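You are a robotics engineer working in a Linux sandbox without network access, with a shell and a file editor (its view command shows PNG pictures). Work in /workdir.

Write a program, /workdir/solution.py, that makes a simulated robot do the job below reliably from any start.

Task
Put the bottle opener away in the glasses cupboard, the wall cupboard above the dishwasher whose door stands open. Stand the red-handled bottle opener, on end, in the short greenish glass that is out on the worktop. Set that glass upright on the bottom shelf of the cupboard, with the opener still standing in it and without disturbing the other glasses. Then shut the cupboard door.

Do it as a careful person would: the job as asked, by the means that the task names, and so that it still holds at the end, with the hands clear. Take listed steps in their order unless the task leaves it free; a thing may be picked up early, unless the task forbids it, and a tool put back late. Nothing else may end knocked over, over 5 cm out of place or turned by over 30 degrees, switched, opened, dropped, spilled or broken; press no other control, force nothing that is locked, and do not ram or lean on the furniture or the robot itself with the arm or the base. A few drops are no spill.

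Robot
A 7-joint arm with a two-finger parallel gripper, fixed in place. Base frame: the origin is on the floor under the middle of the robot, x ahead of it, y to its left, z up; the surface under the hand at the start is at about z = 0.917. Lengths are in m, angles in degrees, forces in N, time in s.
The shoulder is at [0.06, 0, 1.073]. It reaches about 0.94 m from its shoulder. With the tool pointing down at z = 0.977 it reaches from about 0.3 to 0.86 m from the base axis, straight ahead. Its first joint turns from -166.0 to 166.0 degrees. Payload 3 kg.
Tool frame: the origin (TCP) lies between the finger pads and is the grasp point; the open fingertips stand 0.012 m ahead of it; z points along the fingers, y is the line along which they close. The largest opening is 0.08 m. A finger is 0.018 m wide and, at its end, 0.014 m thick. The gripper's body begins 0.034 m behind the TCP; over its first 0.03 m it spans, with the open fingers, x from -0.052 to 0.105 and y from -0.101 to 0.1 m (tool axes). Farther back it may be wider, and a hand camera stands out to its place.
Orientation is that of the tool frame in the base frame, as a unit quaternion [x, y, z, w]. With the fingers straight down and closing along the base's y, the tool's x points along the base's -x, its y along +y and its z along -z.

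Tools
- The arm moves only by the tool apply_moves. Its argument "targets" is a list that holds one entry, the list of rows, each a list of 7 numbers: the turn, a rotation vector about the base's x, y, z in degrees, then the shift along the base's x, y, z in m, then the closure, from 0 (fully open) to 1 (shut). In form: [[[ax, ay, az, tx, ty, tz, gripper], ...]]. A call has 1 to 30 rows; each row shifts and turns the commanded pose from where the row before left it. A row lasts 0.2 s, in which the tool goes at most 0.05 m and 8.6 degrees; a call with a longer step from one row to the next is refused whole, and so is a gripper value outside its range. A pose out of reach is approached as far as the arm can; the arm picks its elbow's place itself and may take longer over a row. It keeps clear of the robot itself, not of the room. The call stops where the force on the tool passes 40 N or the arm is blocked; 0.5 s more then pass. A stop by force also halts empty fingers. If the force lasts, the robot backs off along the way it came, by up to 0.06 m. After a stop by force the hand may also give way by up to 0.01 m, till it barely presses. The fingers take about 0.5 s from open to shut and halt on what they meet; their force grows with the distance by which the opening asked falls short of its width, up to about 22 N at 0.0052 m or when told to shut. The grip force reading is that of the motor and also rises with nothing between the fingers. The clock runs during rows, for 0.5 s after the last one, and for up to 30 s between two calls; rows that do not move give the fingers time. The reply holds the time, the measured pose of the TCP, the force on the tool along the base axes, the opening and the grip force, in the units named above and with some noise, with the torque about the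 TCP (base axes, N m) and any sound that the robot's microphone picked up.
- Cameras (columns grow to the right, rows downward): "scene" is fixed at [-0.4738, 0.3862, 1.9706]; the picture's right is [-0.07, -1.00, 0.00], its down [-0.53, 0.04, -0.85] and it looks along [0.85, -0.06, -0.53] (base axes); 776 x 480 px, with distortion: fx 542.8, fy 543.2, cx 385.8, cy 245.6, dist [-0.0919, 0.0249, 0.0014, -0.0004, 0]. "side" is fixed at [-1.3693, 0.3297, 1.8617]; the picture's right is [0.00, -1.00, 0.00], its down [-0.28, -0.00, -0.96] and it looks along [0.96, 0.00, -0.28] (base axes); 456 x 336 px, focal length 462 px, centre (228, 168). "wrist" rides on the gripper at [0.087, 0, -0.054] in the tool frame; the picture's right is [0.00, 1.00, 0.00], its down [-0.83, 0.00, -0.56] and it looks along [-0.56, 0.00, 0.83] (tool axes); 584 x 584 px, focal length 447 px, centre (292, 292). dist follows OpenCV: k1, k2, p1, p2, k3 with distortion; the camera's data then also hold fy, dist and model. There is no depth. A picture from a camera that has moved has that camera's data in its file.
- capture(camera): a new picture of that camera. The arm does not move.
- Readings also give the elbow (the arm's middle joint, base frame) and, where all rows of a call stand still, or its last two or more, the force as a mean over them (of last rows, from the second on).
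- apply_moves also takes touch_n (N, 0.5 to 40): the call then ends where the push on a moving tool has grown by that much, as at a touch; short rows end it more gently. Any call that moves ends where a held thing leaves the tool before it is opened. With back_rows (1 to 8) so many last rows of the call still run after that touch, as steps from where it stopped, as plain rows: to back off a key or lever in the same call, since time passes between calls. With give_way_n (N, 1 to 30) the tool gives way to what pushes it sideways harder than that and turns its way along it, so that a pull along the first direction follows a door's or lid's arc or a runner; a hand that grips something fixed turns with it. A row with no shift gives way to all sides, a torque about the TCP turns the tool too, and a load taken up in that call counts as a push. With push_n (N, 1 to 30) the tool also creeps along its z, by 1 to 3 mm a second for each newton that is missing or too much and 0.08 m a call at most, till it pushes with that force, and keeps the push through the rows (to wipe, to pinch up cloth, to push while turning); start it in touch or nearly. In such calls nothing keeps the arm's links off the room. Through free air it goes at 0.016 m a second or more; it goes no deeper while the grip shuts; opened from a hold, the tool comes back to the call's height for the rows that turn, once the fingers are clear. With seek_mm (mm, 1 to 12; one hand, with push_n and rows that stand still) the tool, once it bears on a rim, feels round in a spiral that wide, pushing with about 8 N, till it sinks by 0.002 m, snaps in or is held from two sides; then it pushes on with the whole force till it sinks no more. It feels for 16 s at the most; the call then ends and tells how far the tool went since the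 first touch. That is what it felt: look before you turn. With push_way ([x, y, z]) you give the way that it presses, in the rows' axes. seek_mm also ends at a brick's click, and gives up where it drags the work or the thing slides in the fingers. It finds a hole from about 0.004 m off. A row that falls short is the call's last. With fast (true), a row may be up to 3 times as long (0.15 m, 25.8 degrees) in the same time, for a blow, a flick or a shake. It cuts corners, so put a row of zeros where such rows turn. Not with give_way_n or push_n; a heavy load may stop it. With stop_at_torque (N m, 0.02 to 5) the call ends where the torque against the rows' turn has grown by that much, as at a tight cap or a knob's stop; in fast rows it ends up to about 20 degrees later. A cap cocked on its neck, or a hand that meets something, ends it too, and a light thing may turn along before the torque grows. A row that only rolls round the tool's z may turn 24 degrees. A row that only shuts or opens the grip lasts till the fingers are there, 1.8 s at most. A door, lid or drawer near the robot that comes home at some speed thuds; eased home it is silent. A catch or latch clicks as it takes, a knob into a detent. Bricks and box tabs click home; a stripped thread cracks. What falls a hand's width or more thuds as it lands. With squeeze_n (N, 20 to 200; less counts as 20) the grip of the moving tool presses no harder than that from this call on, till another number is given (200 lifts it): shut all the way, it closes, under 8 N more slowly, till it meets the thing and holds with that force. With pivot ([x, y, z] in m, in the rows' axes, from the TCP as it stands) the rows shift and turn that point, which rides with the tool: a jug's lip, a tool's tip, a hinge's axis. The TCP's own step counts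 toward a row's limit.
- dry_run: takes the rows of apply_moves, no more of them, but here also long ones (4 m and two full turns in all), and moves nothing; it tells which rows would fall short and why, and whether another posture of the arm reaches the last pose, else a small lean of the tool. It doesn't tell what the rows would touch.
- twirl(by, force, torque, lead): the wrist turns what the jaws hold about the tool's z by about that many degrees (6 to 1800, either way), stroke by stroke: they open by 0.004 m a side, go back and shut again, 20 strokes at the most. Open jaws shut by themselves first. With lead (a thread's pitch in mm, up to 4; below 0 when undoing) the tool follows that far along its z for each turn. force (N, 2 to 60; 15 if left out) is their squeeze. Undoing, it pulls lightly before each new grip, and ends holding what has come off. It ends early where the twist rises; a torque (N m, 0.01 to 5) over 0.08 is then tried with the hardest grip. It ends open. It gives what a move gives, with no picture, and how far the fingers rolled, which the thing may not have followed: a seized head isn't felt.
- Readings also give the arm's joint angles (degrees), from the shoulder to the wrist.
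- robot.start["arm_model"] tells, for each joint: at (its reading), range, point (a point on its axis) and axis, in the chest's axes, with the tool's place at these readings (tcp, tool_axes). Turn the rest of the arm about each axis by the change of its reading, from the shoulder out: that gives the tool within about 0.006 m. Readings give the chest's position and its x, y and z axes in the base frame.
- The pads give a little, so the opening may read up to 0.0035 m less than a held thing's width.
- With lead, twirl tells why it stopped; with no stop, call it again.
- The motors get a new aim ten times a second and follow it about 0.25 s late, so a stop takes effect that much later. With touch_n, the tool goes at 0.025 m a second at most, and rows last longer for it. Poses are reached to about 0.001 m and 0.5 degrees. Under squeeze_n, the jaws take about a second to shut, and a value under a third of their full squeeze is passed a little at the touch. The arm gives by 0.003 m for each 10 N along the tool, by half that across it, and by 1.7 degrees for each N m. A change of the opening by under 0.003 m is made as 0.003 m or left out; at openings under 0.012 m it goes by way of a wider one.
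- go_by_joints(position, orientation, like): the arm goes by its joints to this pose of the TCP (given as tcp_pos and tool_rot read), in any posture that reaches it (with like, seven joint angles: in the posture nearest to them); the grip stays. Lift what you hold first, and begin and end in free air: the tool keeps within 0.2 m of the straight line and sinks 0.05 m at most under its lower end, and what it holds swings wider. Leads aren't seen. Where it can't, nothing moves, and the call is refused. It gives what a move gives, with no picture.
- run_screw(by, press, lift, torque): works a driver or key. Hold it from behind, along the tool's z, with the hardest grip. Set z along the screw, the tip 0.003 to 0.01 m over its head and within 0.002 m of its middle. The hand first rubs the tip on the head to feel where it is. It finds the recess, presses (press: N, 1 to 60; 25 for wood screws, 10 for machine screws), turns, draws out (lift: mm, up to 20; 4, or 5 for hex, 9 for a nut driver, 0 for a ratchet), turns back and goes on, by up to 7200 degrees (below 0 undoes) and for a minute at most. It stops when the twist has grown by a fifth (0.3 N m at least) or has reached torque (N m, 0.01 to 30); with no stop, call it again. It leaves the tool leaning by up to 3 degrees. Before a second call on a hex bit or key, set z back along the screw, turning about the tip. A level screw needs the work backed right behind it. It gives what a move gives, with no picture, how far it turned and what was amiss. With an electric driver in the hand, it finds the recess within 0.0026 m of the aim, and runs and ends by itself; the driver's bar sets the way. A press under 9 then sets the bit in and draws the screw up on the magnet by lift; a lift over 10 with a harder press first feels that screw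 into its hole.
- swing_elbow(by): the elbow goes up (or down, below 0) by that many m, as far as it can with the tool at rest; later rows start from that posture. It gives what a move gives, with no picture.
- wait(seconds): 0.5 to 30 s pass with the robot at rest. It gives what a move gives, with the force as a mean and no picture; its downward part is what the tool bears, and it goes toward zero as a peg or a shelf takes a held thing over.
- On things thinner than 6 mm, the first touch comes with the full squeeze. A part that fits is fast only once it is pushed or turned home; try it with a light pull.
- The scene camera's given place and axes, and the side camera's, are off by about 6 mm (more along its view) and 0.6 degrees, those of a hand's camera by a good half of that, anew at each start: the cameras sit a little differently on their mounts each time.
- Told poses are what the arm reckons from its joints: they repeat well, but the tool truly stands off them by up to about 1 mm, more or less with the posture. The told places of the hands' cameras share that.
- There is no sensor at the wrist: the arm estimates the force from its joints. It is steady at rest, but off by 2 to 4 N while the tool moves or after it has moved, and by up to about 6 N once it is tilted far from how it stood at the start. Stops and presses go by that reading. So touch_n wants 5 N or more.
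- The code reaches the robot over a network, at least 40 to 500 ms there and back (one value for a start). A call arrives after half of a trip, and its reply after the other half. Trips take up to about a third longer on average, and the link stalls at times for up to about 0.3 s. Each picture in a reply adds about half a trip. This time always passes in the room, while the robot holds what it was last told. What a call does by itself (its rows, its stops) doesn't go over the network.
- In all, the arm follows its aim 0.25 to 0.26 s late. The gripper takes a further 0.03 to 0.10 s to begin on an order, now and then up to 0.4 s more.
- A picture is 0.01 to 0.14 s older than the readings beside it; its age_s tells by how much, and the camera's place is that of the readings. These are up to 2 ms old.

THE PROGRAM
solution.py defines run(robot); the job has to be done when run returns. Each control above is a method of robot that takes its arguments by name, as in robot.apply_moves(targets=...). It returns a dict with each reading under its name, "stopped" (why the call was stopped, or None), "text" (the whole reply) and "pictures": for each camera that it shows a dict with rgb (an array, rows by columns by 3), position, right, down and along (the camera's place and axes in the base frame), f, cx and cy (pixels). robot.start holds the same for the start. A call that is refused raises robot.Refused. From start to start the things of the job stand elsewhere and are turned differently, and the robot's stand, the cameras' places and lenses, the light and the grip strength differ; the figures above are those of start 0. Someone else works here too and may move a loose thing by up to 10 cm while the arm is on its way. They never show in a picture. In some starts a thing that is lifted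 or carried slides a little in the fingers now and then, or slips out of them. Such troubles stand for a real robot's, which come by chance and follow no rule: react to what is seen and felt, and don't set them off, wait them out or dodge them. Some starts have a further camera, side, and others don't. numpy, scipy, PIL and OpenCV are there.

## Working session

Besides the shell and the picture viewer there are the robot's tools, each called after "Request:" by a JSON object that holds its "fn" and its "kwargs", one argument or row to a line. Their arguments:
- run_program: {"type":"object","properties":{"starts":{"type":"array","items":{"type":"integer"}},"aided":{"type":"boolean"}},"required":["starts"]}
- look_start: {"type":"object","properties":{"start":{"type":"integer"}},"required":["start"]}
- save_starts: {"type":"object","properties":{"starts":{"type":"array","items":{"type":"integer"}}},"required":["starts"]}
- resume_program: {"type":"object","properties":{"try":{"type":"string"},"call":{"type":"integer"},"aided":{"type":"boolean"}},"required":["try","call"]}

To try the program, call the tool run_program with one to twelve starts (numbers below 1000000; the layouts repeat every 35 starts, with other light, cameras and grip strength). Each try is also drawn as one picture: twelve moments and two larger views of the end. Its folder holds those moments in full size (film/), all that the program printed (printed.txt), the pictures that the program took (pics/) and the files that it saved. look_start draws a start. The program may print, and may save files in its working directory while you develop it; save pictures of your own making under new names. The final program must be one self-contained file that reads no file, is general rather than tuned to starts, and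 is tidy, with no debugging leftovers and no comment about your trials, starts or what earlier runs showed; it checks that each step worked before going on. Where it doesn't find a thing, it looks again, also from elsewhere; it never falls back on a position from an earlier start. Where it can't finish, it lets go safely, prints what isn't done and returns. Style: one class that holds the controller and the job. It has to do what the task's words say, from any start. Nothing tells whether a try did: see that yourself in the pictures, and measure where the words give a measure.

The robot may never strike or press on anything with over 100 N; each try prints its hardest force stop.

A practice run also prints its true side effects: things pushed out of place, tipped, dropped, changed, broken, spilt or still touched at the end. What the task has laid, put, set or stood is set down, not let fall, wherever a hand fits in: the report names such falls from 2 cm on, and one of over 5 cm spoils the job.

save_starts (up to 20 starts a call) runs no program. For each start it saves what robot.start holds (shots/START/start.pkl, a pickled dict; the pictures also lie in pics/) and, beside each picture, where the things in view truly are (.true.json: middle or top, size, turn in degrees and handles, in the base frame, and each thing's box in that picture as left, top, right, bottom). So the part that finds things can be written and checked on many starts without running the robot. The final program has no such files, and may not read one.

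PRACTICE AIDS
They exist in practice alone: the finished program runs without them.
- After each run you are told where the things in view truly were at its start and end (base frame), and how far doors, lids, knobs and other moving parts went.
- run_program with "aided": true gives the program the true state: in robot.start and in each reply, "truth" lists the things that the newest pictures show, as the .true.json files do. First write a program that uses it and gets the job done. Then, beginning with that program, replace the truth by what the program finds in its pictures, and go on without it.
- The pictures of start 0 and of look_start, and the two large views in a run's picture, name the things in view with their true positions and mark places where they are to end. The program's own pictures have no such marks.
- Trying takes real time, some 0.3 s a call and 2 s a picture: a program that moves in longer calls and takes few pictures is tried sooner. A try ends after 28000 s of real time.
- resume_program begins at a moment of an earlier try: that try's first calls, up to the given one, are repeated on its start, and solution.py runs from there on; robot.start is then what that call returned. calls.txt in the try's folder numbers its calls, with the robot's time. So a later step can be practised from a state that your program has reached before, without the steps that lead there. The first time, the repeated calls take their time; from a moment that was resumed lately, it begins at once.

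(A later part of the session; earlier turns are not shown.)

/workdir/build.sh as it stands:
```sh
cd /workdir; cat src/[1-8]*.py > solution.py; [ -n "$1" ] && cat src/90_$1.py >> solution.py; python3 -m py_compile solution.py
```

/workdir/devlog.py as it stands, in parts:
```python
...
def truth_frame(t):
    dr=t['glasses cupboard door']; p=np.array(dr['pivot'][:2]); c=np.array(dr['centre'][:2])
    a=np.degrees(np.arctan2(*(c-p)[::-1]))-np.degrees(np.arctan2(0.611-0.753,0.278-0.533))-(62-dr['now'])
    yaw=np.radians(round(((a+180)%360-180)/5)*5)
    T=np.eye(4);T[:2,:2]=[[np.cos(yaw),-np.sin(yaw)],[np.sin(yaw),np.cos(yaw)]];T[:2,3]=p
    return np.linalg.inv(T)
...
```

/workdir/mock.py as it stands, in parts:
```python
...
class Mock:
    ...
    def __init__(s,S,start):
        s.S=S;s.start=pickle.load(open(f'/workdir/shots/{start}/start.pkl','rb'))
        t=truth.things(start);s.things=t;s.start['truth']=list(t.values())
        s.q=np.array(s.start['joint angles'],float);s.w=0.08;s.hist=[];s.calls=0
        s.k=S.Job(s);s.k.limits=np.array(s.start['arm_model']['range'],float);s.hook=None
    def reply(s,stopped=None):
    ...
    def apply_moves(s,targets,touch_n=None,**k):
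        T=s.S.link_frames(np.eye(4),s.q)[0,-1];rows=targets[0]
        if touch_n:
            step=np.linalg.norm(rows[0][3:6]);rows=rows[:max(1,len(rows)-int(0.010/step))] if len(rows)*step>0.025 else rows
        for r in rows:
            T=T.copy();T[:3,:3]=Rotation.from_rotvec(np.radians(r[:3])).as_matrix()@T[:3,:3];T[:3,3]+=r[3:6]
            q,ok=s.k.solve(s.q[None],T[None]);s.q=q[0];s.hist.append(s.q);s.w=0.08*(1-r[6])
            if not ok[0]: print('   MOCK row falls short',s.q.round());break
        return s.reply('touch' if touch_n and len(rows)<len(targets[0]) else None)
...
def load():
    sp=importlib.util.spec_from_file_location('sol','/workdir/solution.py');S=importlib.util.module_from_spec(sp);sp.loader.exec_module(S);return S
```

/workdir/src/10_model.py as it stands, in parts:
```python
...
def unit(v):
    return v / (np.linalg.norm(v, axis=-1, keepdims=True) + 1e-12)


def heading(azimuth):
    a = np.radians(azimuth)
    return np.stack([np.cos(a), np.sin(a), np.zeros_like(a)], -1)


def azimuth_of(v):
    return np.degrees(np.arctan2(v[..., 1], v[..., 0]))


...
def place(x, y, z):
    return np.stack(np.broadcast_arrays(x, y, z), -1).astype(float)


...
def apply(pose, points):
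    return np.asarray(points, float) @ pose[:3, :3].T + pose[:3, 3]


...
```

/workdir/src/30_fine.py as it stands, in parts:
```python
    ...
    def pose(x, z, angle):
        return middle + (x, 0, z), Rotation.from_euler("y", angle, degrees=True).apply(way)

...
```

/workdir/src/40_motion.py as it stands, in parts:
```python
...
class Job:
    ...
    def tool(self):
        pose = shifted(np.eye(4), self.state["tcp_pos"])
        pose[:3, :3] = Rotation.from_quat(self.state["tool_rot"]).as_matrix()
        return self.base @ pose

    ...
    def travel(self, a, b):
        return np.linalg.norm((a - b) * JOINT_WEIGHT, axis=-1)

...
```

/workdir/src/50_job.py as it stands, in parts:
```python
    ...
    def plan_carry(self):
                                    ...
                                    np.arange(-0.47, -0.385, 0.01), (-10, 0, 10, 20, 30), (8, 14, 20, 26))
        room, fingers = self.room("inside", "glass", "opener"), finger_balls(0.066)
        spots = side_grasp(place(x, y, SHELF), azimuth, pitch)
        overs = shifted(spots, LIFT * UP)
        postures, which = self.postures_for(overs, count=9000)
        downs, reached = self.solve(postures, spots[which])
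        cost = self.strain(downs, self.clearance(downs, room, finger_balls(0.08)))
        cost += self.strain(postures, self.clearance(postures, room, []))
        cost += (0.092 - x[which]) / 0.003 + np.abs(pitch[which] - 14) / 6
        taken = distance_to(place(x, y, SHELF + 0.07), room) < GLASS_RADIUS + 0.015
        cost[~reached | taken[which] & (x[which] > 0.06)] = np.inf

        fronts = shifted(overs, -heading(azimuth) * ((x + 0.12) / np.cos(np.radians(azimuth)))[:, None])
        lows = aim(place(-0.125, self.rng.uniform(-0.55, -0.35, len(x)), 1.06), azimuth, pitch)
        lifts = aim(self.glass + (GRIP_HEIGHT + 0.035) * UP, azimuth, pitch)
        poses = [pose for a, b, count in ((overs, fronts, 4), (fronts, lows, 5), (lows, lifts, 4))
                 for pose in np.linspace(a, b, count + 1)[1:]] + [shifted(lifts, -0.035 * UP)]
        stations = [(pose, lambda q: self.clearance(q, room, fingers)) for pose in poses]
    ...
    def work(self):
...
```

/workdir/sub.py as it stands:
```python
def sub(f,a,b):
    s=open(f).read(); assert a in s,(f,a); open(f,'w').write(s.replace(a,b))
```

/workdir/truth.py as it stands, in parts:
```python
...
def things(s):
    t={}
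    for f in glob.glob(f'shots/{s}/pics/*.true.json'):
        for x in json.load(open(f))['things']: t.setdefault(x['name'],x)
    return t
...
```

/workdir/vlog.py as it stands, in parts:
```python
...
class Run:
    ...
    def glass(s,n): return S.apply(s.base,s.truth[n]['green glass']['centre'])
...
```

```bash
cd /workdir; export OMP_NUM_THREADS=1 OPENBLAS_NUM_THREADS=1
cat > t_plan.py <<'E'
import sys;sys.path.insert(0,'/workdir')
import mock,numpy as np,devlog,time,inspect,truth,glob,json
np.set_printoptions(precision=3,suppress=True,linewidth=200)
S=mock.load()
class M(S.Job):
    def setup(s,start,seed):
        t=truth.things(start);s.TB=devlog.truth_frame(t);K=lambda p:S.apply(s.TB,p);s.notes=[]
        c=K(t['bottle opener']['centre']);w=S.unit((c-K(t['bottle opener']['handles'][0]))*(1,1,0));g=K(t['green glass']['centre'])
        if seed:
            r=np.random.default_rng(seed*100+start)
            while True:
                c2,g2=[p+S.heading(r.uniform(0,360))*r.uniform(0,.1) for p in (c,g)];w=S.heading(r.uniform(0,360))
                L=c2+np.linspace(-.07,.07,9)[:,None]*w
                if np.linalg.norm((L-g2)[:,:2],axis=1).min()>.07 and L[:,0].min()>-.28 and L[:,1].min()>-.6 and g2[0]>-.25 and -.56<g2[1]<-.06 and np.linalg.norm(g2[:2]-(.127,-.018))>.15: break
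            c,g=c2,g2
        s.O=[S.place(*(c-w*.048)[:2],S.OPENER_AXIS),w];s.G=S.place(*g[:2],S.WORKTOP);s.L=None;s.D=62.
        s.T=[K(x['centre']) for f in glob.glob(f'shots/{start}/pics/*.true.json') for x in json.load(open(f))['things'] if x['name']=='water glass']
    def calibrate_camera(s): pass
    def find_kitchen_roughly(s): s.base=s.TB;s.door=62.
    def picture(s): return None
    def see_glass(s,p,near,span):
        if s.glass is not None and s.glass[2]>1.2: s.G=s.glass
        s.glass=s.G;s.lean=s.L;return True
    def find_opener(s): s.opener=s.O
    def check_grip(s): pass
    def check_glass(s,f): pass
    def set_fingers(s,*c):
        who=inspect.stack()[1].function
        s.robot.floor={'pick_opener':.021,'take_glass':.067}.get(who,0) if c[-1]==1 else 0
        return super().set_fingers(*c)
    def set_down(s,pose): s.glide(pose,.003);return True
    def creep(s,g): s.glide(g)
    def glide(s,g,pace=.015,touch=None): return super().glide(g,pace)
    def lay_opener(s): super().lay_opener();s.O=s.opener;s.notes.append('LAID')
    def release(s):
        if inspect.stack()[1].function=='stand_opener':
            s.L=S.azimuth_of(s.tool[:3,2]);s.notes.append('lean %.0f pitch %.0f'%(s.L,np.degrees(np.arcsin(-s.tool[2,2]))))
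        super().release()
    def push_glass_in(s): super().push_glass_in();s.notes.append('PUSHED to %.3f'%s.glass[0])
    def push_door(s,f): super().push_door(f);s.D=0.
    def take_glass(s,a,p): super().take_glass(a,p);s.notes.append('grasp %.0f %.0f'%(a,p))
    def check_shelf(s): s.notes.append('at %s'%s.glass[:2]);super().check_shelf()
    def follow(s,way):
        for g in way:
            s.path+=s.travel(g,s.posture);super().follow([g])
for a in sys.argv[1:]:
    seed,start=([0]+[int(x) for x in a.split(':')])[-2:]
    m=mock.Mock(S,start);t=time.time();j=M(m);j.setup(start,seed);j.path=0
    S.search=lambda *a:(np.zeros(3),9)
    S.edge_score=lambda p,e,poses:np.ones(1) if len(poses)==1 else 1-np.abs(np.arange(-3,108,.25)-j.D)
    S.find_rims=lambda *a:[(1,p) for p in j.T]
    S.print=lambda *a:j.notes.append(' '.join(a)[:50] if not a[0].startswith('Done') else 'ok')
    j.work();print(a,'calls',m.calls,'path %.0f'%j.path,'t %.0f'%(time.time()-t),' | '.join(j.notes),flush=True)
E
python3 - <<'E'
from sub import sub
sub('mock.py','s.w=0.08*(1-r[6])','s.w=max(0.08*(1-r[6]),s.floor)')
sub('mock.py','s.hook=None','s.floor=0')
sub('mock.py',"print('   MOCK row falls short',s.q.round())","print('   MOCK row falls short',s.q.round(),[f.function for f in __import__('inspect').stack()[2:7]])")
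E
(python3 t_plan.py $(seq 0 17) > v/p1.txt 2>&1 &  python3 t_plan.py $(seq 18 34) > v/p2.txt 2>&1; wait); cat v/p1.txt v/p2.txt | cut -c1-230
```

```text
0 calls 73 path 880 t 12 lean -10 pitch 33 | grasp -12 14 | at [ 0.092 -0.4  ] | ok
1 calls 70 path 877 t 13 lean -30 pitch 25 | grasp -25 14 | at [ 0.092 -0.44 ] | ok
2 calls 75 path 1122 t 10 lean -0 pitch 17 | grasp -2 14 | at [ 0.092 -0.4  ] | ok
3 calls 72 path 1042 t 12 lean 10 pitch 33 | grasp -8 14 | at [ 0.092 -0.45 ] | ok
4 calls 81 path 1104 t 14 lean -30 pitch 17 | grasp -17 14 | at [ 0.068 -0.46 ] | PUSHED to 0.084 | at [ 0.084 -0.46 ] | ok
5 calls 78 path 1077 t 13 lean -60 pitch 17 | grasp -12 14 | at [ 0.092 -0.41 ] | ok
6 calls 73 path 976 t 11 lean -10 pitch 33 | grasp -11 14 | at [ 0.092 -0.41 ] | ok
7 calls 78 path 1001 t 11 lean -0 pitch 33 | grasp -0 8 | at [ 0.037 -0.47 ] | PUSHED to 0.077 | at [ 0.077 -0.47 ] | ok
8 calls 78 path 1028 t 14 lean -30 pitch 25 | grasp -22 14 | at [ 0.092 -0.43 ] | ok
9 calls 75 path 1035 t 14 lean -20 pitch 25 | grasp -13 14 | at [ 0.092 -0.46 ] | ok
10 calls 73 path 908 t 14 lean -30 pitch 17 | grasp -24 14 | at [ 0.092 -0.41 ] | ok
11 calls 76 path 1081 t 14 lean -40 pitch 25 | grasp -33 14 | at [ 0.092 -0.45 ] | ok
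12 calls 76 path 995 t 13 lean -40 pitch 17 | grasp -28 14 | at [ 0.092 -0.42 ] | ok
13 calls 77 path 1061 t 11 lean -20 pitch 33 | grasp -6 14 | at [ 0.092 -0.41 ] | ok
14 calls 85 path 1282 t 15 lean -20 pitch 25 | grasp -13 14 | at [ 0.092 -0.42 ] | ok
15 calls 81 path 1157 t 15 lean -0 pitch 33 | grasp -8 14 | at [ 0.092 -0.43 ] | ok
16 calls 72 path 911 t 12 lean 10 pitch 33 | grasp 3 14 | at [ 0.092 -0.39 ] | ok
17 calls 72 path 874 t 10 lean -30 pitch 17 | grasp -23 14 | at [ 0.092 -0.39 ] | ok
18 calls 80 path 1092 t 12 lean -30 pitch 33 | grasp -26 14 | at [ 0.092 -0.42 ] | ok
19 calls 76 path 940 t 12 lean 10 pitch 33 | grasp 1 14 | at [ 0.092 -0.44 ] | ok
20 calls 74 path 983 t 11 lean -30 pitch 17 | grasp -27 14 | at [ 0.092 -0.43 ] | ok
21 calls 74 path 945 t 12 lean -10 pitch 17 | grasp -5 14 | at [ 0.092 -0.45 ] | ok
22 calls 76 path 981 t 13 lean 0 pitch 25 | grasp -2 14 | at [ 0.092 -0.42 ] | ok
23 calls 82 path 1211 t 13 lean -10 pitch 33 | grasp -9 14 | at [ 0.092 -0.43 ] | ok
24 calls 77 path 1200 t 14 lean -20 pitch 17 | grasp -17 14 | at [ 0.092 -0.44 ] | ok
25 calls 77 path 1065 t 12 lean -0 pitch 25 | grasp -5 14 | at [ 0.092 -0.43 ] | ok
26 calls 97 path 1277 t 22 Setback: the arm cannot reach the glass. | LAID | lean -30 pitch 33 | grasp -26 14 | at [ 0.092 -0.46 ] | ok
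27 calls 78 path 1076 t 11 lean 10 pitch 33 | grasp -16 14 | at [ 0.092 -0.45 ] | ok
28 calls 78 path 1085 t 12 lean -0 pitch 33 | grasp 4 14 | at [ 0.092 -0.41 ] | ok
29 calls 75 path 893 t 14 lean -20 pitch 33 | grasp -15 14 | at [ 0.092 -0.43 ] | ok
30 calls 75 path 1022 t 12 lean -30 pitch 33 | grasp -25 14 | at [ 0.092 -0.44 ] | ok
31 calls 77 path 1076 t 14 lean -30 pitch 17 | grasp -25 14 | at [ 0.092 -0.39 ] | ok
32 calls 69 path 878 t 11 lean -0 pitch 25 | grasp -1 14 | at [ 0.092 -0.42 ] | ok
33 calls 75 path 1077 t 11 lean -0 pitch 33 | grasp 6 14 | at [ 0.092 -0.44 ] | ok
34 calls 71 path 990 t 10 lean -60 pitch 17 | grasp -45 14 | at [ 0.082 -0.44 ] | ok
```

```bash
cd /workdir; python3 - <<'E'
from sub import sub
sub('src/50_job.py','''        cost += (0.092 - x[which]) / 0.003 + np.abs(pitch[which] - 14) / 6
''','''        cost += ((0.092 - x) / 0.002 + np.abs(y + 0.45) / 0.005 + np.abs(pitch - 14) / 6)[which]
''')
E
./build.sh dev
```

```text
(no output)
```

Request:
{"fn": "run_program", "kwargs": {
  "starts": [7,26,6],
  "aided": true
}}

```text
start 7: the program ran to its end; ended at 214 s after 113 calls; force stops 1, the hardest at 40 N; side effects: none; picture: runs/007_start7/film.png
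truly, at the start (base frame, m): bottle opener middle [0.722, -0.014, 0.922], turned 22.0 degrees; green glass middle [0.685, 0.29, 0.95], turned -115.0 degrees; glasses cupboard bottom shelf top [1.046, 0.212, 1.364], turned -90.0 degrees; glasses cupboard door middle [0.628, 0.361, 1.705], turned to 62.0 degrees (shut 0.0, open 105.0)
truly, at the end (base frame, m): bottle opener middle [0.981, 0.056, 1.435], turned -168.0 degrees; green glass middle [0.968, 0.053, 1.404], turned -117.0 degrees; glasses cupboard bottom shelf top [1.046, 0.212, 1.364], turned -90.0 degrees; glasses cupboard door middle [0.889, 0.212, 1.705], turned to -0.0 degrees (shut 0.0, open 105.0); water glass middle [0.975, 0.313, 1.412], turned -75.0 degrees; tall glass middle [0.971, 0.17, 1.67], turned -81.0 degrees; tall glass middle [0.97, 0.077, 1.67], turned -88.0 degrees; tall glass middle [0.972, 0.265, 1.67], turned -89.0 degrees; water glass middle [0.97, 0.41, 1.412], turned -82.0 degrees; tall glass middle [0.972, -0.008, 1.67], turned -99.0 degrees; water glass middle [1.1, 0.201, 1.412], turned -90.0 degrees
truly, parts that move: glasses cupboard door turns from 0 (shut) to 105 (open) degrees: 62 at the start, -0 to 62 on the way, -0 at the end
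 far along as the tool got dev 0.0 F [-0.9, 2.1, -0.6] w 0.0677 []
< 74 set_down (np.True_, array([-0.8,  0.6, -0.4]))
> 77 check_shelf t 145.4
    78 find_rims ([0.44, 0.09, 0.09], array([ 0.038, -0.45 ,  1.444]), array([ 1.5, -0.5,  0. ]))
    78 find_standing_opener (np.float64(0.93), np.float64(15.0), 10)
> 78 push_glass_in t 145.4
   truth 82 bottle opener [0.981, 0.056, 1.435] tilt 56 yaw -168.0 
   truth 82 green glass [0.968, 0.053, 1.404] tilt 0 yaw -117.0 
> 83 check_shelf t 160.1
    84 find_rims ([0.52, 0.12, 0.11], array([ 0.086, -0.45 ,  1.444]), array([0.4, 1.2, 0. ]))
    84 find_standing_opener (np.float64(0.84), np.float64(15.0), 10)
> 84 push_door t 160.1
   truth 91 glasses cupboard door [0.634, 0.351, 1.705] tilt None yaw None 59.7
   truth 92 glasses cupboard door [0.653, 0.324, 1.705] tilt None yaw None 53.4
   truth 93 glasses cupboard door [0.683, 0.291, 1.705] tilt None yaw None 44.4
   truth 95 glasses cupboard door [0.696, 0.279, 1.705] tilt None yaw None 41.0
   truth 96 glasses cupboard door [0.708, 0.269, 1.705] tilt None yaw None 37.9
   truth 97 glasses cupboard door [0.749, 0.244, 1.705] tilt None yaw None 28.5
   truth 98 glasses cupboard door [0.804, 0.222, 1.705] tilt None yaw None 16.8
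   truth 99 glasses cupboard door [0.808, 0.221, 1.705] tilt None yaw None 16.0
  call 101 go_by_joints t 188.1 stopped the force on the tool passed its limit at 40 N (the readings are from after the stop); the commanded pose is now the measured one dev 3.0 F [-0.3, 1.7, 0.2] w 0.0 []
   truth 101 glasses cupboard door [0.831, 0.216, 1.705] tilt None yaw None 11.5
   truth 102 glasses cupboard door [0.843, 0.214, 1.705] tilt None yaw None 9.1
Setback: the move was stopped: the force on the tool passed its limit at 40 N (the readings are from after the stop); the commanded pose is now the measured one.
> 102 let_go t 190.0
> 103 push_door t 192.6
   truth 108 glasses cupboard door [0.871, 0.212, 1.705] tilt None yaw None 3.5
  call 109 apply_moves t 207.4 stopped None dev 0.0 F [-0.9, 1.0, -1.0] w 0.0 ['heard: click']
   truth 109 glasses cupboard door [0.889, 0.212, 1.705] tilt None yaw None -0.0
  call 110 apply_moves t 209.2 stopped stopped in row 5: the force on the tool changed by as much as was asked; the commanded pose now lies on the row's line, as far along as the tool got dev 0.0 F [-4.9, 0.8, -1.0] w 0.0 []
< 113 find_door (np.float64(0.25), -0.0)
Done: the glass stands in the shut cupboard with the opener in it.
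real time 315

start 26: the program ran to its end; ended at 578 s after 300 calls; force stops 0; side effects: none; picture: runs/007_start26/film.png
truly, at the start (base frame, m): bottle opener middle [0.496, 0.079, 0.922], turned 179.0 degrees; green glass middle [0.585, 0.173, 0.95], turned -69.0 degrees; glasses cupboard bottom shelf top [0.846, 0.212, 1.364], turned -90.0 degrees; glasses cupboard door middle [0.428, 0.361, 1.705], turned to 62.0 degrees (shut 0.0, open 105.0); water glass middle [0.775, 0.201, 1.412], turned -75.0 degrees; water glass middle [0.77, 0.298, 1.412], turned -82.0 degrees; water glass middle [0.9, 0.089, 1.412], turned -90.0 degrees; water glass middle [0.9, 0.189, 1.412], turned -90.0 degrees; water glass middle [0.9, 0.289, 1.412], turned -90.0 degrees; tall glass middle [0.77, 0.077, 1.67], turned -88.0 degrees; tall glass middle [0.771, 0.17, 1.67], turned -81.0 degrees; tall glass middle [0.772, -0.008, 1.67], turned -99.0 degrees; tall glass middle [0.772, 0.265, 1.67], turned -89.0 degrees
truly, at the end (base frame, m): bottle opener middle [0.591, 0.38, 0.922], turned 29.0 degrees; green glass middle [0.578, 0.182, 0.95], turned -66.0 degrees; glasses cupboard bottom shelf top [0.846, 0.212, 1.364], turned -90.0 degrees; glasses cupboard door middle [0.423, 0.371, 1.705], turned to 64.3 degrees (shut 0.0, open 105.0); kitchen roll middle [0.81, 0.486, 1.043], turned -90.0 degrees; kitchen roll holder middle [0.825, 0.475, 1.084], turned -90.0 degrees; dish rack middle [0.58, 0.794, 0.973], turned 0.0 degrees
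truly, parts that move: glasses cupboard door turns from 0 (shut) to 105 (open) degrees: 62 at the start, 62 to 64.3 on the way, 64.3 at the end
5 plan_carry ('az', np.float64(-8.0), 'spot', array([ 0.083, -0.448,  1.418]), np.float64(-10.0), 'pitch', np.float64(14.0))
    241 find_held_opener [np.float64(0.87), 'was', array([2.4, 0. , 5.1]), 20.2, 'now', array([1.6, 0. , 7.3]), 25.2, 'true', array([2.5, 0.2, 5.9]), 19.3]
    242 find_rims ([0.74, 0.2, 0.16], array([-0.104, -0.325,  0.99 ]), array([-0.5,  0.8,  0. ]))
< 245 set_down (False, array([ 0.3, -0.9, -5.5]))
Setback: the opener did not come to rest in the glass.
> 246 let_go t 478.5
> 246 lay_opener t 478.5
  call 254 apply_moves t 492.1 stopped stopped in row 13: the force on the tool changed by as much as was asked; the commanded pose now lies on the row's line, as far along as the tool got dev 0.0 F [-0.9, 0.3, 1.4] w 0.0221 []
< 254 set_down (np.True_, array([ 0.6,  0.1, -2.6]))
    259 find_rims ([0.16, 0.16, 0.13], array([-0.125, -0.073,  0.99 ]), array([-21.5, 252.8,   0. ]))
    263 find_rims ([0.77, 0.22, 0.17], array([-0.105, -0.326,  0.99 ]), array([-1.5, -0.2,  0. ]))
    263 find_standing_opener (0.0, None, -121)
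> 263 pick_opener t 507.5
    264 find_lying_opener (0.92, array([2.3, 2.2, 1.1]), -0.6)
    268 find_lying_opener (0.94, array([0.3, 0.5, 1.1]), 0.1)
> 274 stand_opener t 527.4
< 274 plan_carry ('az', np.float64(-24.0), 'spot', array([ 0.083, -0.45 ,  1.418]), np.float64(0.0), 'pitch', np.float64(14.0))
    279 find_held_opener [np.float64(0.92), 'was', array([1.9, 0. , 5.2]), 19.9, 'now', array([2.6, 0. , 7.4]), 29.9, 'true', array([ 1.7, -0.2,  6.3]), 19.0]
    280 find_rims ([0.74, 0.21, 0.15], array([-0.103, -0.325,  0.99 ]), array([0.5, 0.8, 0. ]))
    285 find_held_opener [np.float64(0.97), 'was', array([2.6, 0. , 7.4]), 29.9, 'now', array([2.6, 0. , 7.4]), 29.9, 'true', array([2.4, 0.8, 6.4]), 18.9]
    286 find_rims ([0.76, 0.23, 0.22], array([-0.104, -0.325,  0.99 ]), array([-0.5,  0.8,  0. ]))
   truth 289 green glass [0.578, 0.182, 0.95] tilt 0 yaw -66.0 
< 289 set_down (False, array([-0.9, -0.1, -7.4]))
Setback: the opener did not come to rest in the glass.
> 290 let_go t 557.3
> 290 lay_opener t 557.3
  call 296 apply_moves t 570.5 stopped stopped in row 13: the force on the tool changed by as much as was asked; the commanded pose now lies on the row's line, as far along as the tool got dev 0.0 F [-0.2, -0.5, 0.5] w 0.0219 []
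< 296 set_down (np.True_, array([ 0.6,  0.3, -3.6]))
Not done: stand the bottle opener in the green glass; set that glass on the bottom shelf; shut the cupboard door.
real time 964

start 6: the program ran to its end; ended at 228 s after 128 calls; force stops 0; side effects: none; picture: runs/007_start6/film.png
truly, at the start (base frame, m): bottle opener middle [0.22, -0.612, 0.922], turned -81.0 degrees; green glass middle [0.5, -0.628, 0.95], turned -70.0 degrees; glasses cupboard door middle [0.611, -0.278, 1.705], turned to 62.0 degrees (shut 0.0, open 105.0)
truly, at the end (base frame, m): bottle opener middle [0.307, -0.642, 1.435], turned 112.0 degrees; green glass middle [0.302, -0.63, 1.404], turned -68.0 degrees; glasses cupboard door middle [0.462, -0.539, 1.705], turned to -0.0 degrees (shut 0.0, open 105.0); tall glass middle [0.327, -0.62, 1.67], turned -178.0 degrees; tall glass middle [0.242, -0.622, 1.67], turned 171.0 degrees
truly, parts that move: glasses cupboard door turns from 0 (shut) to 105 (open) degrees: 62 at the start, 0 to 62 on the way, -0 at the end; oven function knob turns from 0 (shut) to 180 (open) degrees: 0 at the start, 0 to 0 on the way, 0 at the end
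 door [0.551, -0.323, 1.705] tilt None yaw None 47.3
   truth 81 glasses cupboard door [0.518, -0.36, 1.705] tilt None yaw None 37.6
   truth 82 glasses cupboard door [0.517, -0.362, 1.705] tilt None yaw None 37.0
   truth 84 glasses cupboard door [0.496, -0.396, 1.705] tilt None yaw None 29.2
   truth 85 glasses cupboard door [0.48, -0.431, 1.705] tilt None yaw None 21.7
   truth 87 glasses cupboard door [0.471, -0.459, 1.705] tilt None yaw None 15.8
   truth 88 glasses cupboard door [0.465, -0.49, 1.705] tilt None yaw None 9.7
   truth 90 glasses cupboard door [0.462, -0.526, 1.705] tilt None yaw None 2.6
  call 91 apply_moves t 162.4 stopped None dev 0.0 F [2.2, -0.7, 0.4] w 0.0 ['heard: click']
   truth 91 glasses cupboard door [0.462, -0.539, 1.705] tilt None yaw None 0.0
  call 92 apply_moves t 163.8 stopped stopped in row 3: the force on the tool changed by as much as was asked; the commanded pose now lies on the row's line, as far along as the tool got dev 0.0 F [1.0, 2.8, -0.8] w 0.0 []
Setback: go_by_joints was refused: it found no way there; nothing moved.
> 94 let_go t 165.4
> 95 push_door t 168.7
  call 100 apply_moves t 177.7 stopped stopped in row 3: the force on the tool changed by as much as was asked; the commanded pose now lies on the row's line, as far along as the tool got dev 0.0 F [-0.9, 3.2, -0.3] w 0.0 []
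Setback: go_by_joints was refused: it found no way there; nothing moved.
> 102 let_go t 179.4
> 103 push_door t 182.8
  call 108 apply_moves t 192.5 stopped stopped in row 4: the force on the tool changed by as much as was asked; the commanded pose now lies on the row's line, as far along as the tool got dev 0.0 F [-1.8, 3.6, 0.8] w 0.0 []
Setback: go_by_joints was refused: it found no way there; nothing moved.
> 110 let_go t 194.3
> 111 push_door t 197.5
  call 116 apply_moves t 206.4 stopped stopped in row 4: the force on the tool changed by as much as was asked; the commanded pose now lies on the row's line, as far along as the tool got dev 0.0 F [-1.2, 1.9, -0.4] w 0.0 []
Setback: go_by_joints was refused: it found no way there; nothing moved.
> 118 let_go t 208.1
> 119 push_door t 212.0
  call 124 apply_moves t 221.6 stopped stopped in row 4: the force on the tool changed by as much as was asked; the commanded pose now lies on the row's line, as far along as the tool got dev 0.0 F [-2.0, 3.8, 2.1] w 0.0 []
< 128 find_door (np.float64(0.0), -0.0)
Done: the glass stands in the shut cupboard with the opener in it.
real time 334
```

```bash
cd /workdir; cat > pr.sh <<'E'
sed 's/np\.float[0-9]*(\([^)]*\))/\1/g; s/array(\(\[[^]]*\]\))/\1/g; s/np\.\(True\|False\)_/\1/g; s/; the commanded pose.*got//; s/the force on the tool changed by as much as was asked/touch/; s/tilt None yaw None//' $1/printed.txt | cut -c1-${2:-190}
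E
bash pr.sh runs/007_start26 | head -75; echo; bash pr.sh runs/007_start7 | head -48; echo; bash pr.sh runs/007_start6 | head -50
```

```text
    0 search ([-0.0019, -0.0019, -0.0014], 3.8097615)
    0 fit_kitchen ([-0.71, -0.49, -1.25, 63.75], 0.41652885275906765)
< 0 find_kitchen_roughly ('err at shelf', [-26.,  -3.], 'yaw', -1.25, 'door', 63.75)
    5 search ([-0.0264, -0.0006, -2.113 ], 3.033873)
< 8 find_door (58.25, 62.0)
    11 find_rims [(0.82, 0.083, -0.207), (0.81, 0.089, -0.304), (0.71, 0.211, -0.215), (0.64, 0.211, -0.314), (0.57, 0.211, -0.413), (0.18, 0.132, -0.251), (0.15, 0.015, -0.213)]
< 11 survey ('err at shelf', [ 0.4, -0.5], 'yaw', 0.86, 'door', 58.25)
    16 find_rims ([0.73, 0.21, 0.17], [-0.098, -0.333,  0.99 ], [ 1.4, -0.3,  0. ])
    16 find_standing_opener (0.0, None, -1)
> 16 pick_opener t 27.1
    17 find_lying_opener (0.93, [-0.2,  1.2,  1. ], 0.5)
    20 find_lying_opener (0.88, [ 0.2, -0.1,  1. ], -1.2)
> 26 stand_opener t 45.9
< 26 plan_carry ('az', -26.0, 'spot', [ 0.083, -0.45 ,  1.418], 0.0, 'pitch', 14.0)
Setback: the arm cannot reach the glass.
> 26 let_go t 45.9
> 26 lay_opener t 45.9
  call 31 apply_moves t 57.6 stopped stopped in row 13: touch dev 0.0 F [-0.6, -0.7, 0.9] w 0.0209 []
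< 31 set_down (True, [ 0.6,  0. , -0.2])
    36 find_rims ([0.15, 0.12, 0.11], [-0.16 , -0.114,  0.99 ], [-60.6, 218.7,   0. ])
   truth 37 glasses cupboard door [0.423, 0.371, 1.705]  64.3
    40 find_rims ([0.76, 0.22, 0.18], [-0.1  , -0.333,  0.99 ], [-0.6, -0.3,  0. ])
    40 find_standing_opener (0.0, None, 32)
> 40 pick_opener t 72.3
    41 find_lying_opener (0.92, [0.6, 0.6, 1. ], 0.7)
    47 find_lying_opener (0.92, [ 0.2, -1. ,  1. ], 0.6)
> 53 stand_opener t 98.0
< 53 plan_carry ('az', -26.0, 'spot', [ 0.083, -0.45 ,  1.418], 0.0, 'pitch', 14.0)
    59 find_held_opener [0.87, 'was', [ 1.8, -0. ,  4.9], 11.8, 'now', [4. , 0. , 5.7], 22.3, 'true', [1.9, 0.2, 5.5], 12.5]
    60 find_rims ([0.74, 0.2, 0.17], [-0.1  , -0.332,  0.99 ], [-0.6,  0.7,  0. ])
    62 find_held_opener [0.86, 'was', [4. , 0. , 5.7], 22.3, 'now', [3.3, 0. , 6.4], 22.3, 'true', [ 2.1, -0.5,  6.1], 11.0]
    63 find_rims ([0.74, 0.2, 0.17], [-0.1  , -0.332,  0.99 ], [-0.6,  0.7,  0. ])
   truth 66 green glass [0.582, 0.178, 0.95] tilt 0 yaw -68.0 
< 66 set_down (False, [-0. ,  0.4, -5.6])
Setback: the opener did not come to rest in the glass.
> 67 let_go t 126.8
> 67 lay_opener t 126.8
  call 72 apply_moves t 138.7 stopped stopped in row 13: touch dev 0.0 F [-0.5, 0.5, 1.1] w 0.0221 []
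< 72 set_down (True, [ 0.6,  0.7, -3.3])
    77 find_rims ([0.13, 0.12, 0.1], [-0.126, -0.158,  0.99 ], [-23.6, 169.8,   0. ])
    81 find_rims ([0.78, 0.22, 0.18], [-0.102, -0.329,  0.99 ], [ 0.4, -1.2,  0. ])
    81 find_standing_opener (0.0, None, -152)
> 81 pick_opener t 153.3
    82 find_lying_opener (0.91, [ 2.3, -0.2,  1.1], -3.1)
    86 find_lying_opener (0.9, [ 1.2, -0.2,  1.1], 0.4)
> 92 stand_opener t 172.8
< 92 plan_carry ('az', -8.0, 'spot', [ 0.083, -0.448,  1.418], -10.0, 'pitch', 14.0)
    98 find_held_opener [0.88, 'was', [ 1.9, -0. ,  5. ], 19.9, 'now', [1.9, 0. , 8. ], 28.9, 'true', [3. , 0.3, 5.5], 18.8]
    99 find_rims ([0.74, 0.22, 0.15], [-0.103, -0.327,  0.99 ], [-0.6,  0.8,  0. ])
   truth 102 green glass [0.581, 0.18, 0.95] tilt 0 yaw -68.0 
< 102 set_down (False, [ 0.3, -0.1, -5.1])
Setback: the opener did not come to rest in the glass.
> 103 let_go t 198.8
> 103 lay_opener t 198.8
< 109 set_down (False, [-0. ,  0.7, -3.7])
  call 110 apply_moves t 212.5 stopped stopped in row 2: touch dev 0.0 F [0.6, 0.5, 1.6] w 0.0221 []
  call 111 apply_moves t 213.8 stopped stopped in row 3: touch dev 0.0 F [-0.1, 0.1, 1.7] w 0.0221 []
  call 112 apply_moves t 215.1 stopped stopped in row 2: touch dev 0.0 F [0.7, -0.4, 1.2] w 0.0221 []
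< 112 set_down (False, [ 0.3,  0. , 19.9])
    117 find_rims ([0.16, 0.1, 0.09], [-0.174, -0.164,  0.99 ], [-70.5, 161.8,   0. ])
    120 find_rims ([0.77, 0.21, 0.15], [-0.104, -0.327,  0.99 ], [-0.5, -1.2,  0. ])
    120 find_standing_opener (0.0, None, -149)
> 120 pick_opener t 228.5
    121 find_lying_opener (0.95, [1.8, 0.8, 1. ], -3.3)
    125 find_lying_opener (0.91, [-0.5,  0.2,  1. ], -0.1)
> 131 stand_opener t 247.8
< 131 plan_carry ('az', -6.0, 'spot', [ 0.083, -0.45 ,  1.418], 0.0, 'pitch', 14.0)
    135 find_held_opener [0.91, 'was', [1.7, 0. , 5.6], 20.2, 'now', [1.7, 0. , 7.8], 29.2, 'true', [2.3, 1.3, 5.6], 19.8]
    136 find_rims ([0.74, 0.21, 0.16], [-0.103, -0.327,  0.99 ], [ 0.5, -1.2,  0. ])
< 139 set_down (False, [ 0.5,  0.2, -7.2])
Setback: the opener did not come to rest in the glass.
> 140 let_go t 269.4
> 140 lay_opener t 269.4
  call 145 apply_moves t 281.0 stopped stopped in row 13: touch dev 0.0 F [0.0, -0.7, 1.2] w 0.0219 []
< 145 set_down (True, [ 0.2, -0.2, -3.4])

    0 search ([ 0.0044,  0.0014, -0.0086], 3.0891724)
    0 fit_kitchen ([-0.895, -0.435, -4.125, 63.75 ], 0.3636067559007152)
< 0 find_kitchen_roughly ('err at shelf', [-10.6,   0.7], 'yaw', -4.12, 'door', 63.75)
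    5 search ([-0.011 ,  0.0063, -4.4495], 2.9240525)
< 8 find_door (60.75, 62.0)
    12 find_rims [(0.76, 0.217, -0.3), (0.74, 0.092, -0.187), (0.68, 0.218, -0.199), (0.59, 0.219, -0.096), (0.5, 0.087, -0.088), (0.19, 0.152, -0.105), (0.17, 0.034, -0.224)]
< 12 survey ('err at shelf', [ 0.6, -1.7], 'yaw', 0.32, 'door', 60.75)
    16 find_rims ([0.22, 0.22, 0.2], [-0.198, -0.215,  0.99 ], [0.7, 1.1, 0. ])
    18 find_rims ([0.55, 0.17, 0.17], [-0.199, -0.214,  0.99 ], [-0.3,  2.1,  0. ])
    18 find_standing_opener (0.0, None, -159)
> 18 pick_opener t 30.1
    19 find_lying_opener (0.0, None, None)
    22 find_lying_opener (0.0, None, None)
    24 find_lying_opener (0.9, [39.9, 17.4,  1. ], 178.4)
    30 find_lying_opener (0.83, [3. , 0.7, 1. ], 2.0)
    34 find_lying_opener (0.93, [1.5, 0.3, 1. ], 0.5)
> 40 stand_opener t 73.6
< 40 plan_carry ('az', -2.0, 'spot', [ 0.038, -0.45 ,  1.417], 0.0, 'pitch', 8.0)
    44 find_held_opener [0.94, 'was', [ 1.4, -0. ,  4.4], 20.2, 'now', [2.2, 0. , 5.1], 27.2, 'true', [2.7, 0.5, 3.9], 20.1]
    45 find_rims ([0.77, 0.21, 0.19], [-0.199, -0.214,  0.99 ], [-0.3,  2.1,  0. ])
  call 48 apply_moves t 94.6 stopped stopped in row 26: touch dev 0.0 F [-1.1, 1.3, 0.2] w 0.0222 []
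< 48 set_down (True, [ 0.5, -0.2, -5.2])
   truth 49 bottle opener [0.697, 0.293, 0.981] tilt 56 yaw -173.0 
    51 find_rims ([0.73, 0.21, 0.16], [-0.199, -0.215,  0.99 ], [-0.3,  1.1,  0. ])
    51 find_standing_opener (0.88, 7.0, 7)
> 51 shelve_glass t 100.5
< 51 plan_carry ('az', -2.0, 'spot', [ 0.03 , -0.45 ,  1.417], 0.0, 'pitch', 8.0)
    54 find_rims ([0.64, 0.18, 0.18], [-0.199, -0.215,  0.99 ], [-0.3,  1.1,  0. ])
    54 find_standing_opener (0.88, 7.0, 7)
    57 find_rims ([0.44, -1.0, -1.0], [-0.199, -0.216,  0.99 ], [-0.3,  0.1,  0. ])
    57 find_standing_opener (0.9, 11.0, 7)
    69 find_rims ([0.27, -1.0, -1.0], [-0.119, -0.452,  1.468], [ 0.3, -0.5,  0.7])
    69 find_rims ([0.15, -1.0, -1.0], [-0.116, -0.452,  1.466], [ 3.3, -0.5, -1.3])
    69 find_rims ([0.09, -1.0, -1.0], [-0.119, -0.445,  1.464], [ 0.3,  6.5, -3.3])
    69 find_rims ([0.13, -1.0, -1.0], [-0.115, -0.447,  1.462], [ 4.3,  4.5, -5.3])
    69 find_rims ([0.14, -1.0, -1.0], [-0.113, -0.446,  1.46 ], [ 6.3,  5.5, -7.3])
    69 find_rims ([0.14, -1.0, -1.0], [-0.113, -0.446,  1.458], [ 6.3,  5.5, -9.3])
    69 find_rims ([0.08, -1.0, -1.0], [-0.113, -0.445,  1.456], [  6.3,   6.5, -11.3])
    69 find_rims ([0.04, -1.0, -1.0], [-0.124, -0.46 ,  1.454], [ -4.7,  -8.5, -13.3])
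    69 find_rims ([0.06, -1.0, -1.0], [-0.128, -0.453,  1.452], [ -8.7,  -1.5, -15.3])
    69 find_rims ([0.07, -1.0, -1.0], [-0.128, -0.452,  1.45 ], [ -8.7,  -0.5, -17.3])
    69 find_rims ([0.07, -1.0, -1.0], [-0.126, -0.452,  1.448], [ -6.7,  -0.5, -19.3])
    69 find_rims ([0.06, -1.0, -1.0], [-0.128, -0.448,  1.446], [ -8.7,   3.5, -21.3])
    69 find_rims ([0.08, -1.0, -1.0], [-0.124, -0.448,  1.444], [ -4.7,   3.5, -23.3])
    69 find_standing_opener (0.94, 0.0, -3)
  call 74 apply_moves t 137.8 stopped stopped in row 10: touch dev 0.0 F [-0.9, 2.1, -0.6] w 0.0677 []
< 74 set_down (True, [-0.8,  0.6, -0.4])
> 77 check_shelf t 145.4

    0 search ([-0.0003, -0.0017,  0.0047], 3.601538)
    0 fit_kitchen ([-0.53, -0.77, 91.  , 59.5 ], 0.33159305539186534)
< 0 find_kitchen_roughly ('err at shelf', [-2.4, -6.9], 'yaw', 1.0, 'door', 59.5)
    10 search ([ 0.0017, -0.0099,  1.4712], 3.2556984)
  call 12 go_by_joints t 25.7 stopped None dev 15.0 F [-1.2, -0.9, -1.3] w 0.0799 []
< 13 find_door (61.75, 62.0)
    17 find_rims [(0.69, 0.24, -0.264), (0.61, 0.239, -0.165), (0.52, 0.239, -0.067), (0.32, 0.114, -0.154), (0.22, 0.175, -0.187), (0.21, 0.179, -0.097), (0.2, 0.181, -0.295)]
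< 17 survey ('err at shelf', [-4. ,  1.8], 'yaw', -0.47, 'door', 61.75)
    19 find_rims ([0.58, 0.23, 0.22], [ 0.09 , -0.252,  0.99 ], [-2.6, -0.5,  0. ])
    19 find_standing_opener (0.0, None, -173)
> 19 pick_opener t 34.7
    20 find_lying_opener (0.96, [1.9, 0.2, 1. ], 3.2)
    23 find_lying_opener (0.94, [ 0.9, -0.8,  1. ], 1.3)
> 29 stand_opener t 53.6
< 29 plan_carry ('az', -2.0, 'spot', [ 0.083, -0.448,  1.418], -10.0, 'pitch', 14.0)
    33 find_held_opener [0.83, 'was', [1.7, 0. , 4.8], 19.8, 'now', [0.9, 0. , 6.3], 22.8, 'true', [ 2.2, -0.2,  4.3], 19.7]
    34 find_rims ([0.71, 0.18, 0.14], [ 0.092, -0.251,  0.99 ], [-0.6,  0.5,  0. ])
  call 37 apply_moves t 73.1 stopped stopped in row 26: touch dev 0.0 F [-0.5, -1.0, 1.1] w 0.0219 []
< 37 set_down (True, [ 0.1,  0. , -5. ])
   truth 38 bottle opener [0.505, -0.64, 0.981] tilt 56 yaw 106.0 
    40 find_rims ([0.59, 0.15, 0.14], [ 0.092, -0.251,  0.99 ], [-0.6,  0.5,  0. ])
    40 find_standing_opener (0.94, 19.0, 16)
> 40 shelve_glass t 78.8
< 40 plan_carry ('az', -13.0, 'spot', [ 0.083, -0.448,  1.418], -10.0, 'pitch', 14.0)
    42 find_rims ([0.58, 0.15, 0.13], [ 0.091, -0.251,  0.99 ], [-1.6,  0.5,  0. ])
    42 find_standing_opener (0.92, 15.0, 16)
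    45 find_rims ([0.51, -1.0, -1.0], [ 0.093, -0.251,  0.99 ], [0.4, 0.5, 0. ])
    45 find_standing_opener (0.92, 19.0, 16)
  call 54 go_by_joints t 101.3 stopped None dev 16.5 F [-1.0, 0.5, -1.4] w 0.0672 []
  call 55 go_by_joints t 102.4 stopped None dev 23.7 F [-0.1, -0.2, -0.9] w 0.0672 []
  call 56 go_by_joints t 103.6 stopped None dev 23.2 F [0.5, -1.5, -2.0] w 0.0672 []
    57 find_rims ([0.48, -1.0, -1.0], [-0.118, -0.413,  1.466], [-0.4,  0.3, -0.4])
    57 find_rims ([0.4, -1.0, -1.0], [-0.117, -0.414,  1.464], [ 0.6, -0.7, -2.4])
    57 find_rims ([0.26, -1.0, -1.0], [-0.115, -0.416,  1.462], [ 2.6, -2.7, -4.4])
    57 find_rims ([0.19, -1.0, -1.0], [-0.114, -0.417,  1.46 ], [ 3.6, -3.7, -6.4])
    57 find_rims ([0.19, -1.0, -1.0], [-0.114, -0.408,  1.458], [ 3.6,  5.3, -8.4])
    57 find_rims ([0.21, -1.0, -1.0], [-0.113, -0.408,  1.456], [  4.6,   5.3, -10.4])
    57 find_rims ([0.2, -1.0, -1.0], [-0.113, -0.408,  1.454], [  4.6,   5.3, -12.4])
    57 find_rims ([0.15, -1.0, -1.0], [-0.111, -0.407,  1.452], [  6.6,   6.3, -14.4])
    57 find_rims ([0.15, -1.0, -1.0], [-0.117, -0.417,  1.45 ], [  0.6,  -3.7, -16.4])
    57 find_rims ([0.15, -1.0, -1.0], [-0.117, -0.417,  1.448], [  0.6,  -3.7, -18.4])
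    57 find_rims ([0.13, -1.0, -1.0], [-0.116, -0.414,  1.446], [  1.6,  -0.7, -20.4])
    57 find_rims ([0.14, -1.0, -1.0], [-0.115, -0.414,  1.444], [  2.6,  -0.7, -22.4])
    57 find_rims ([0.14, -1.0, -1.0], [-0.115, -0.414,  1.442], [  2.6,  -0.7, -24.4])
    57 find_standing_opener (0.92, 23.0, 19)
  call 58 go_by_joints t 105.7 stopped None dev 27.6 F [0.6, -0.6, -2.5] w 0.0672 []
  call 59 go_by_joints t 106.8 stopped None dev 30.1 F [-0.8, -1.3, -1.4] w 0.0672 []
  call 60 go_by_joints t 108.1 stopped None dev 39.5 F [1.0, -0.9, -0.9] w 0.0672 []
  call 61 go_by_joints t 109.1 stopped None dev 15.9 F [0.7, -2.9, -3.0] w 0.0672 []
   truth 61 green glass [0.298, -0.585, 1.468] tilt 4 yaw -66.0 
```

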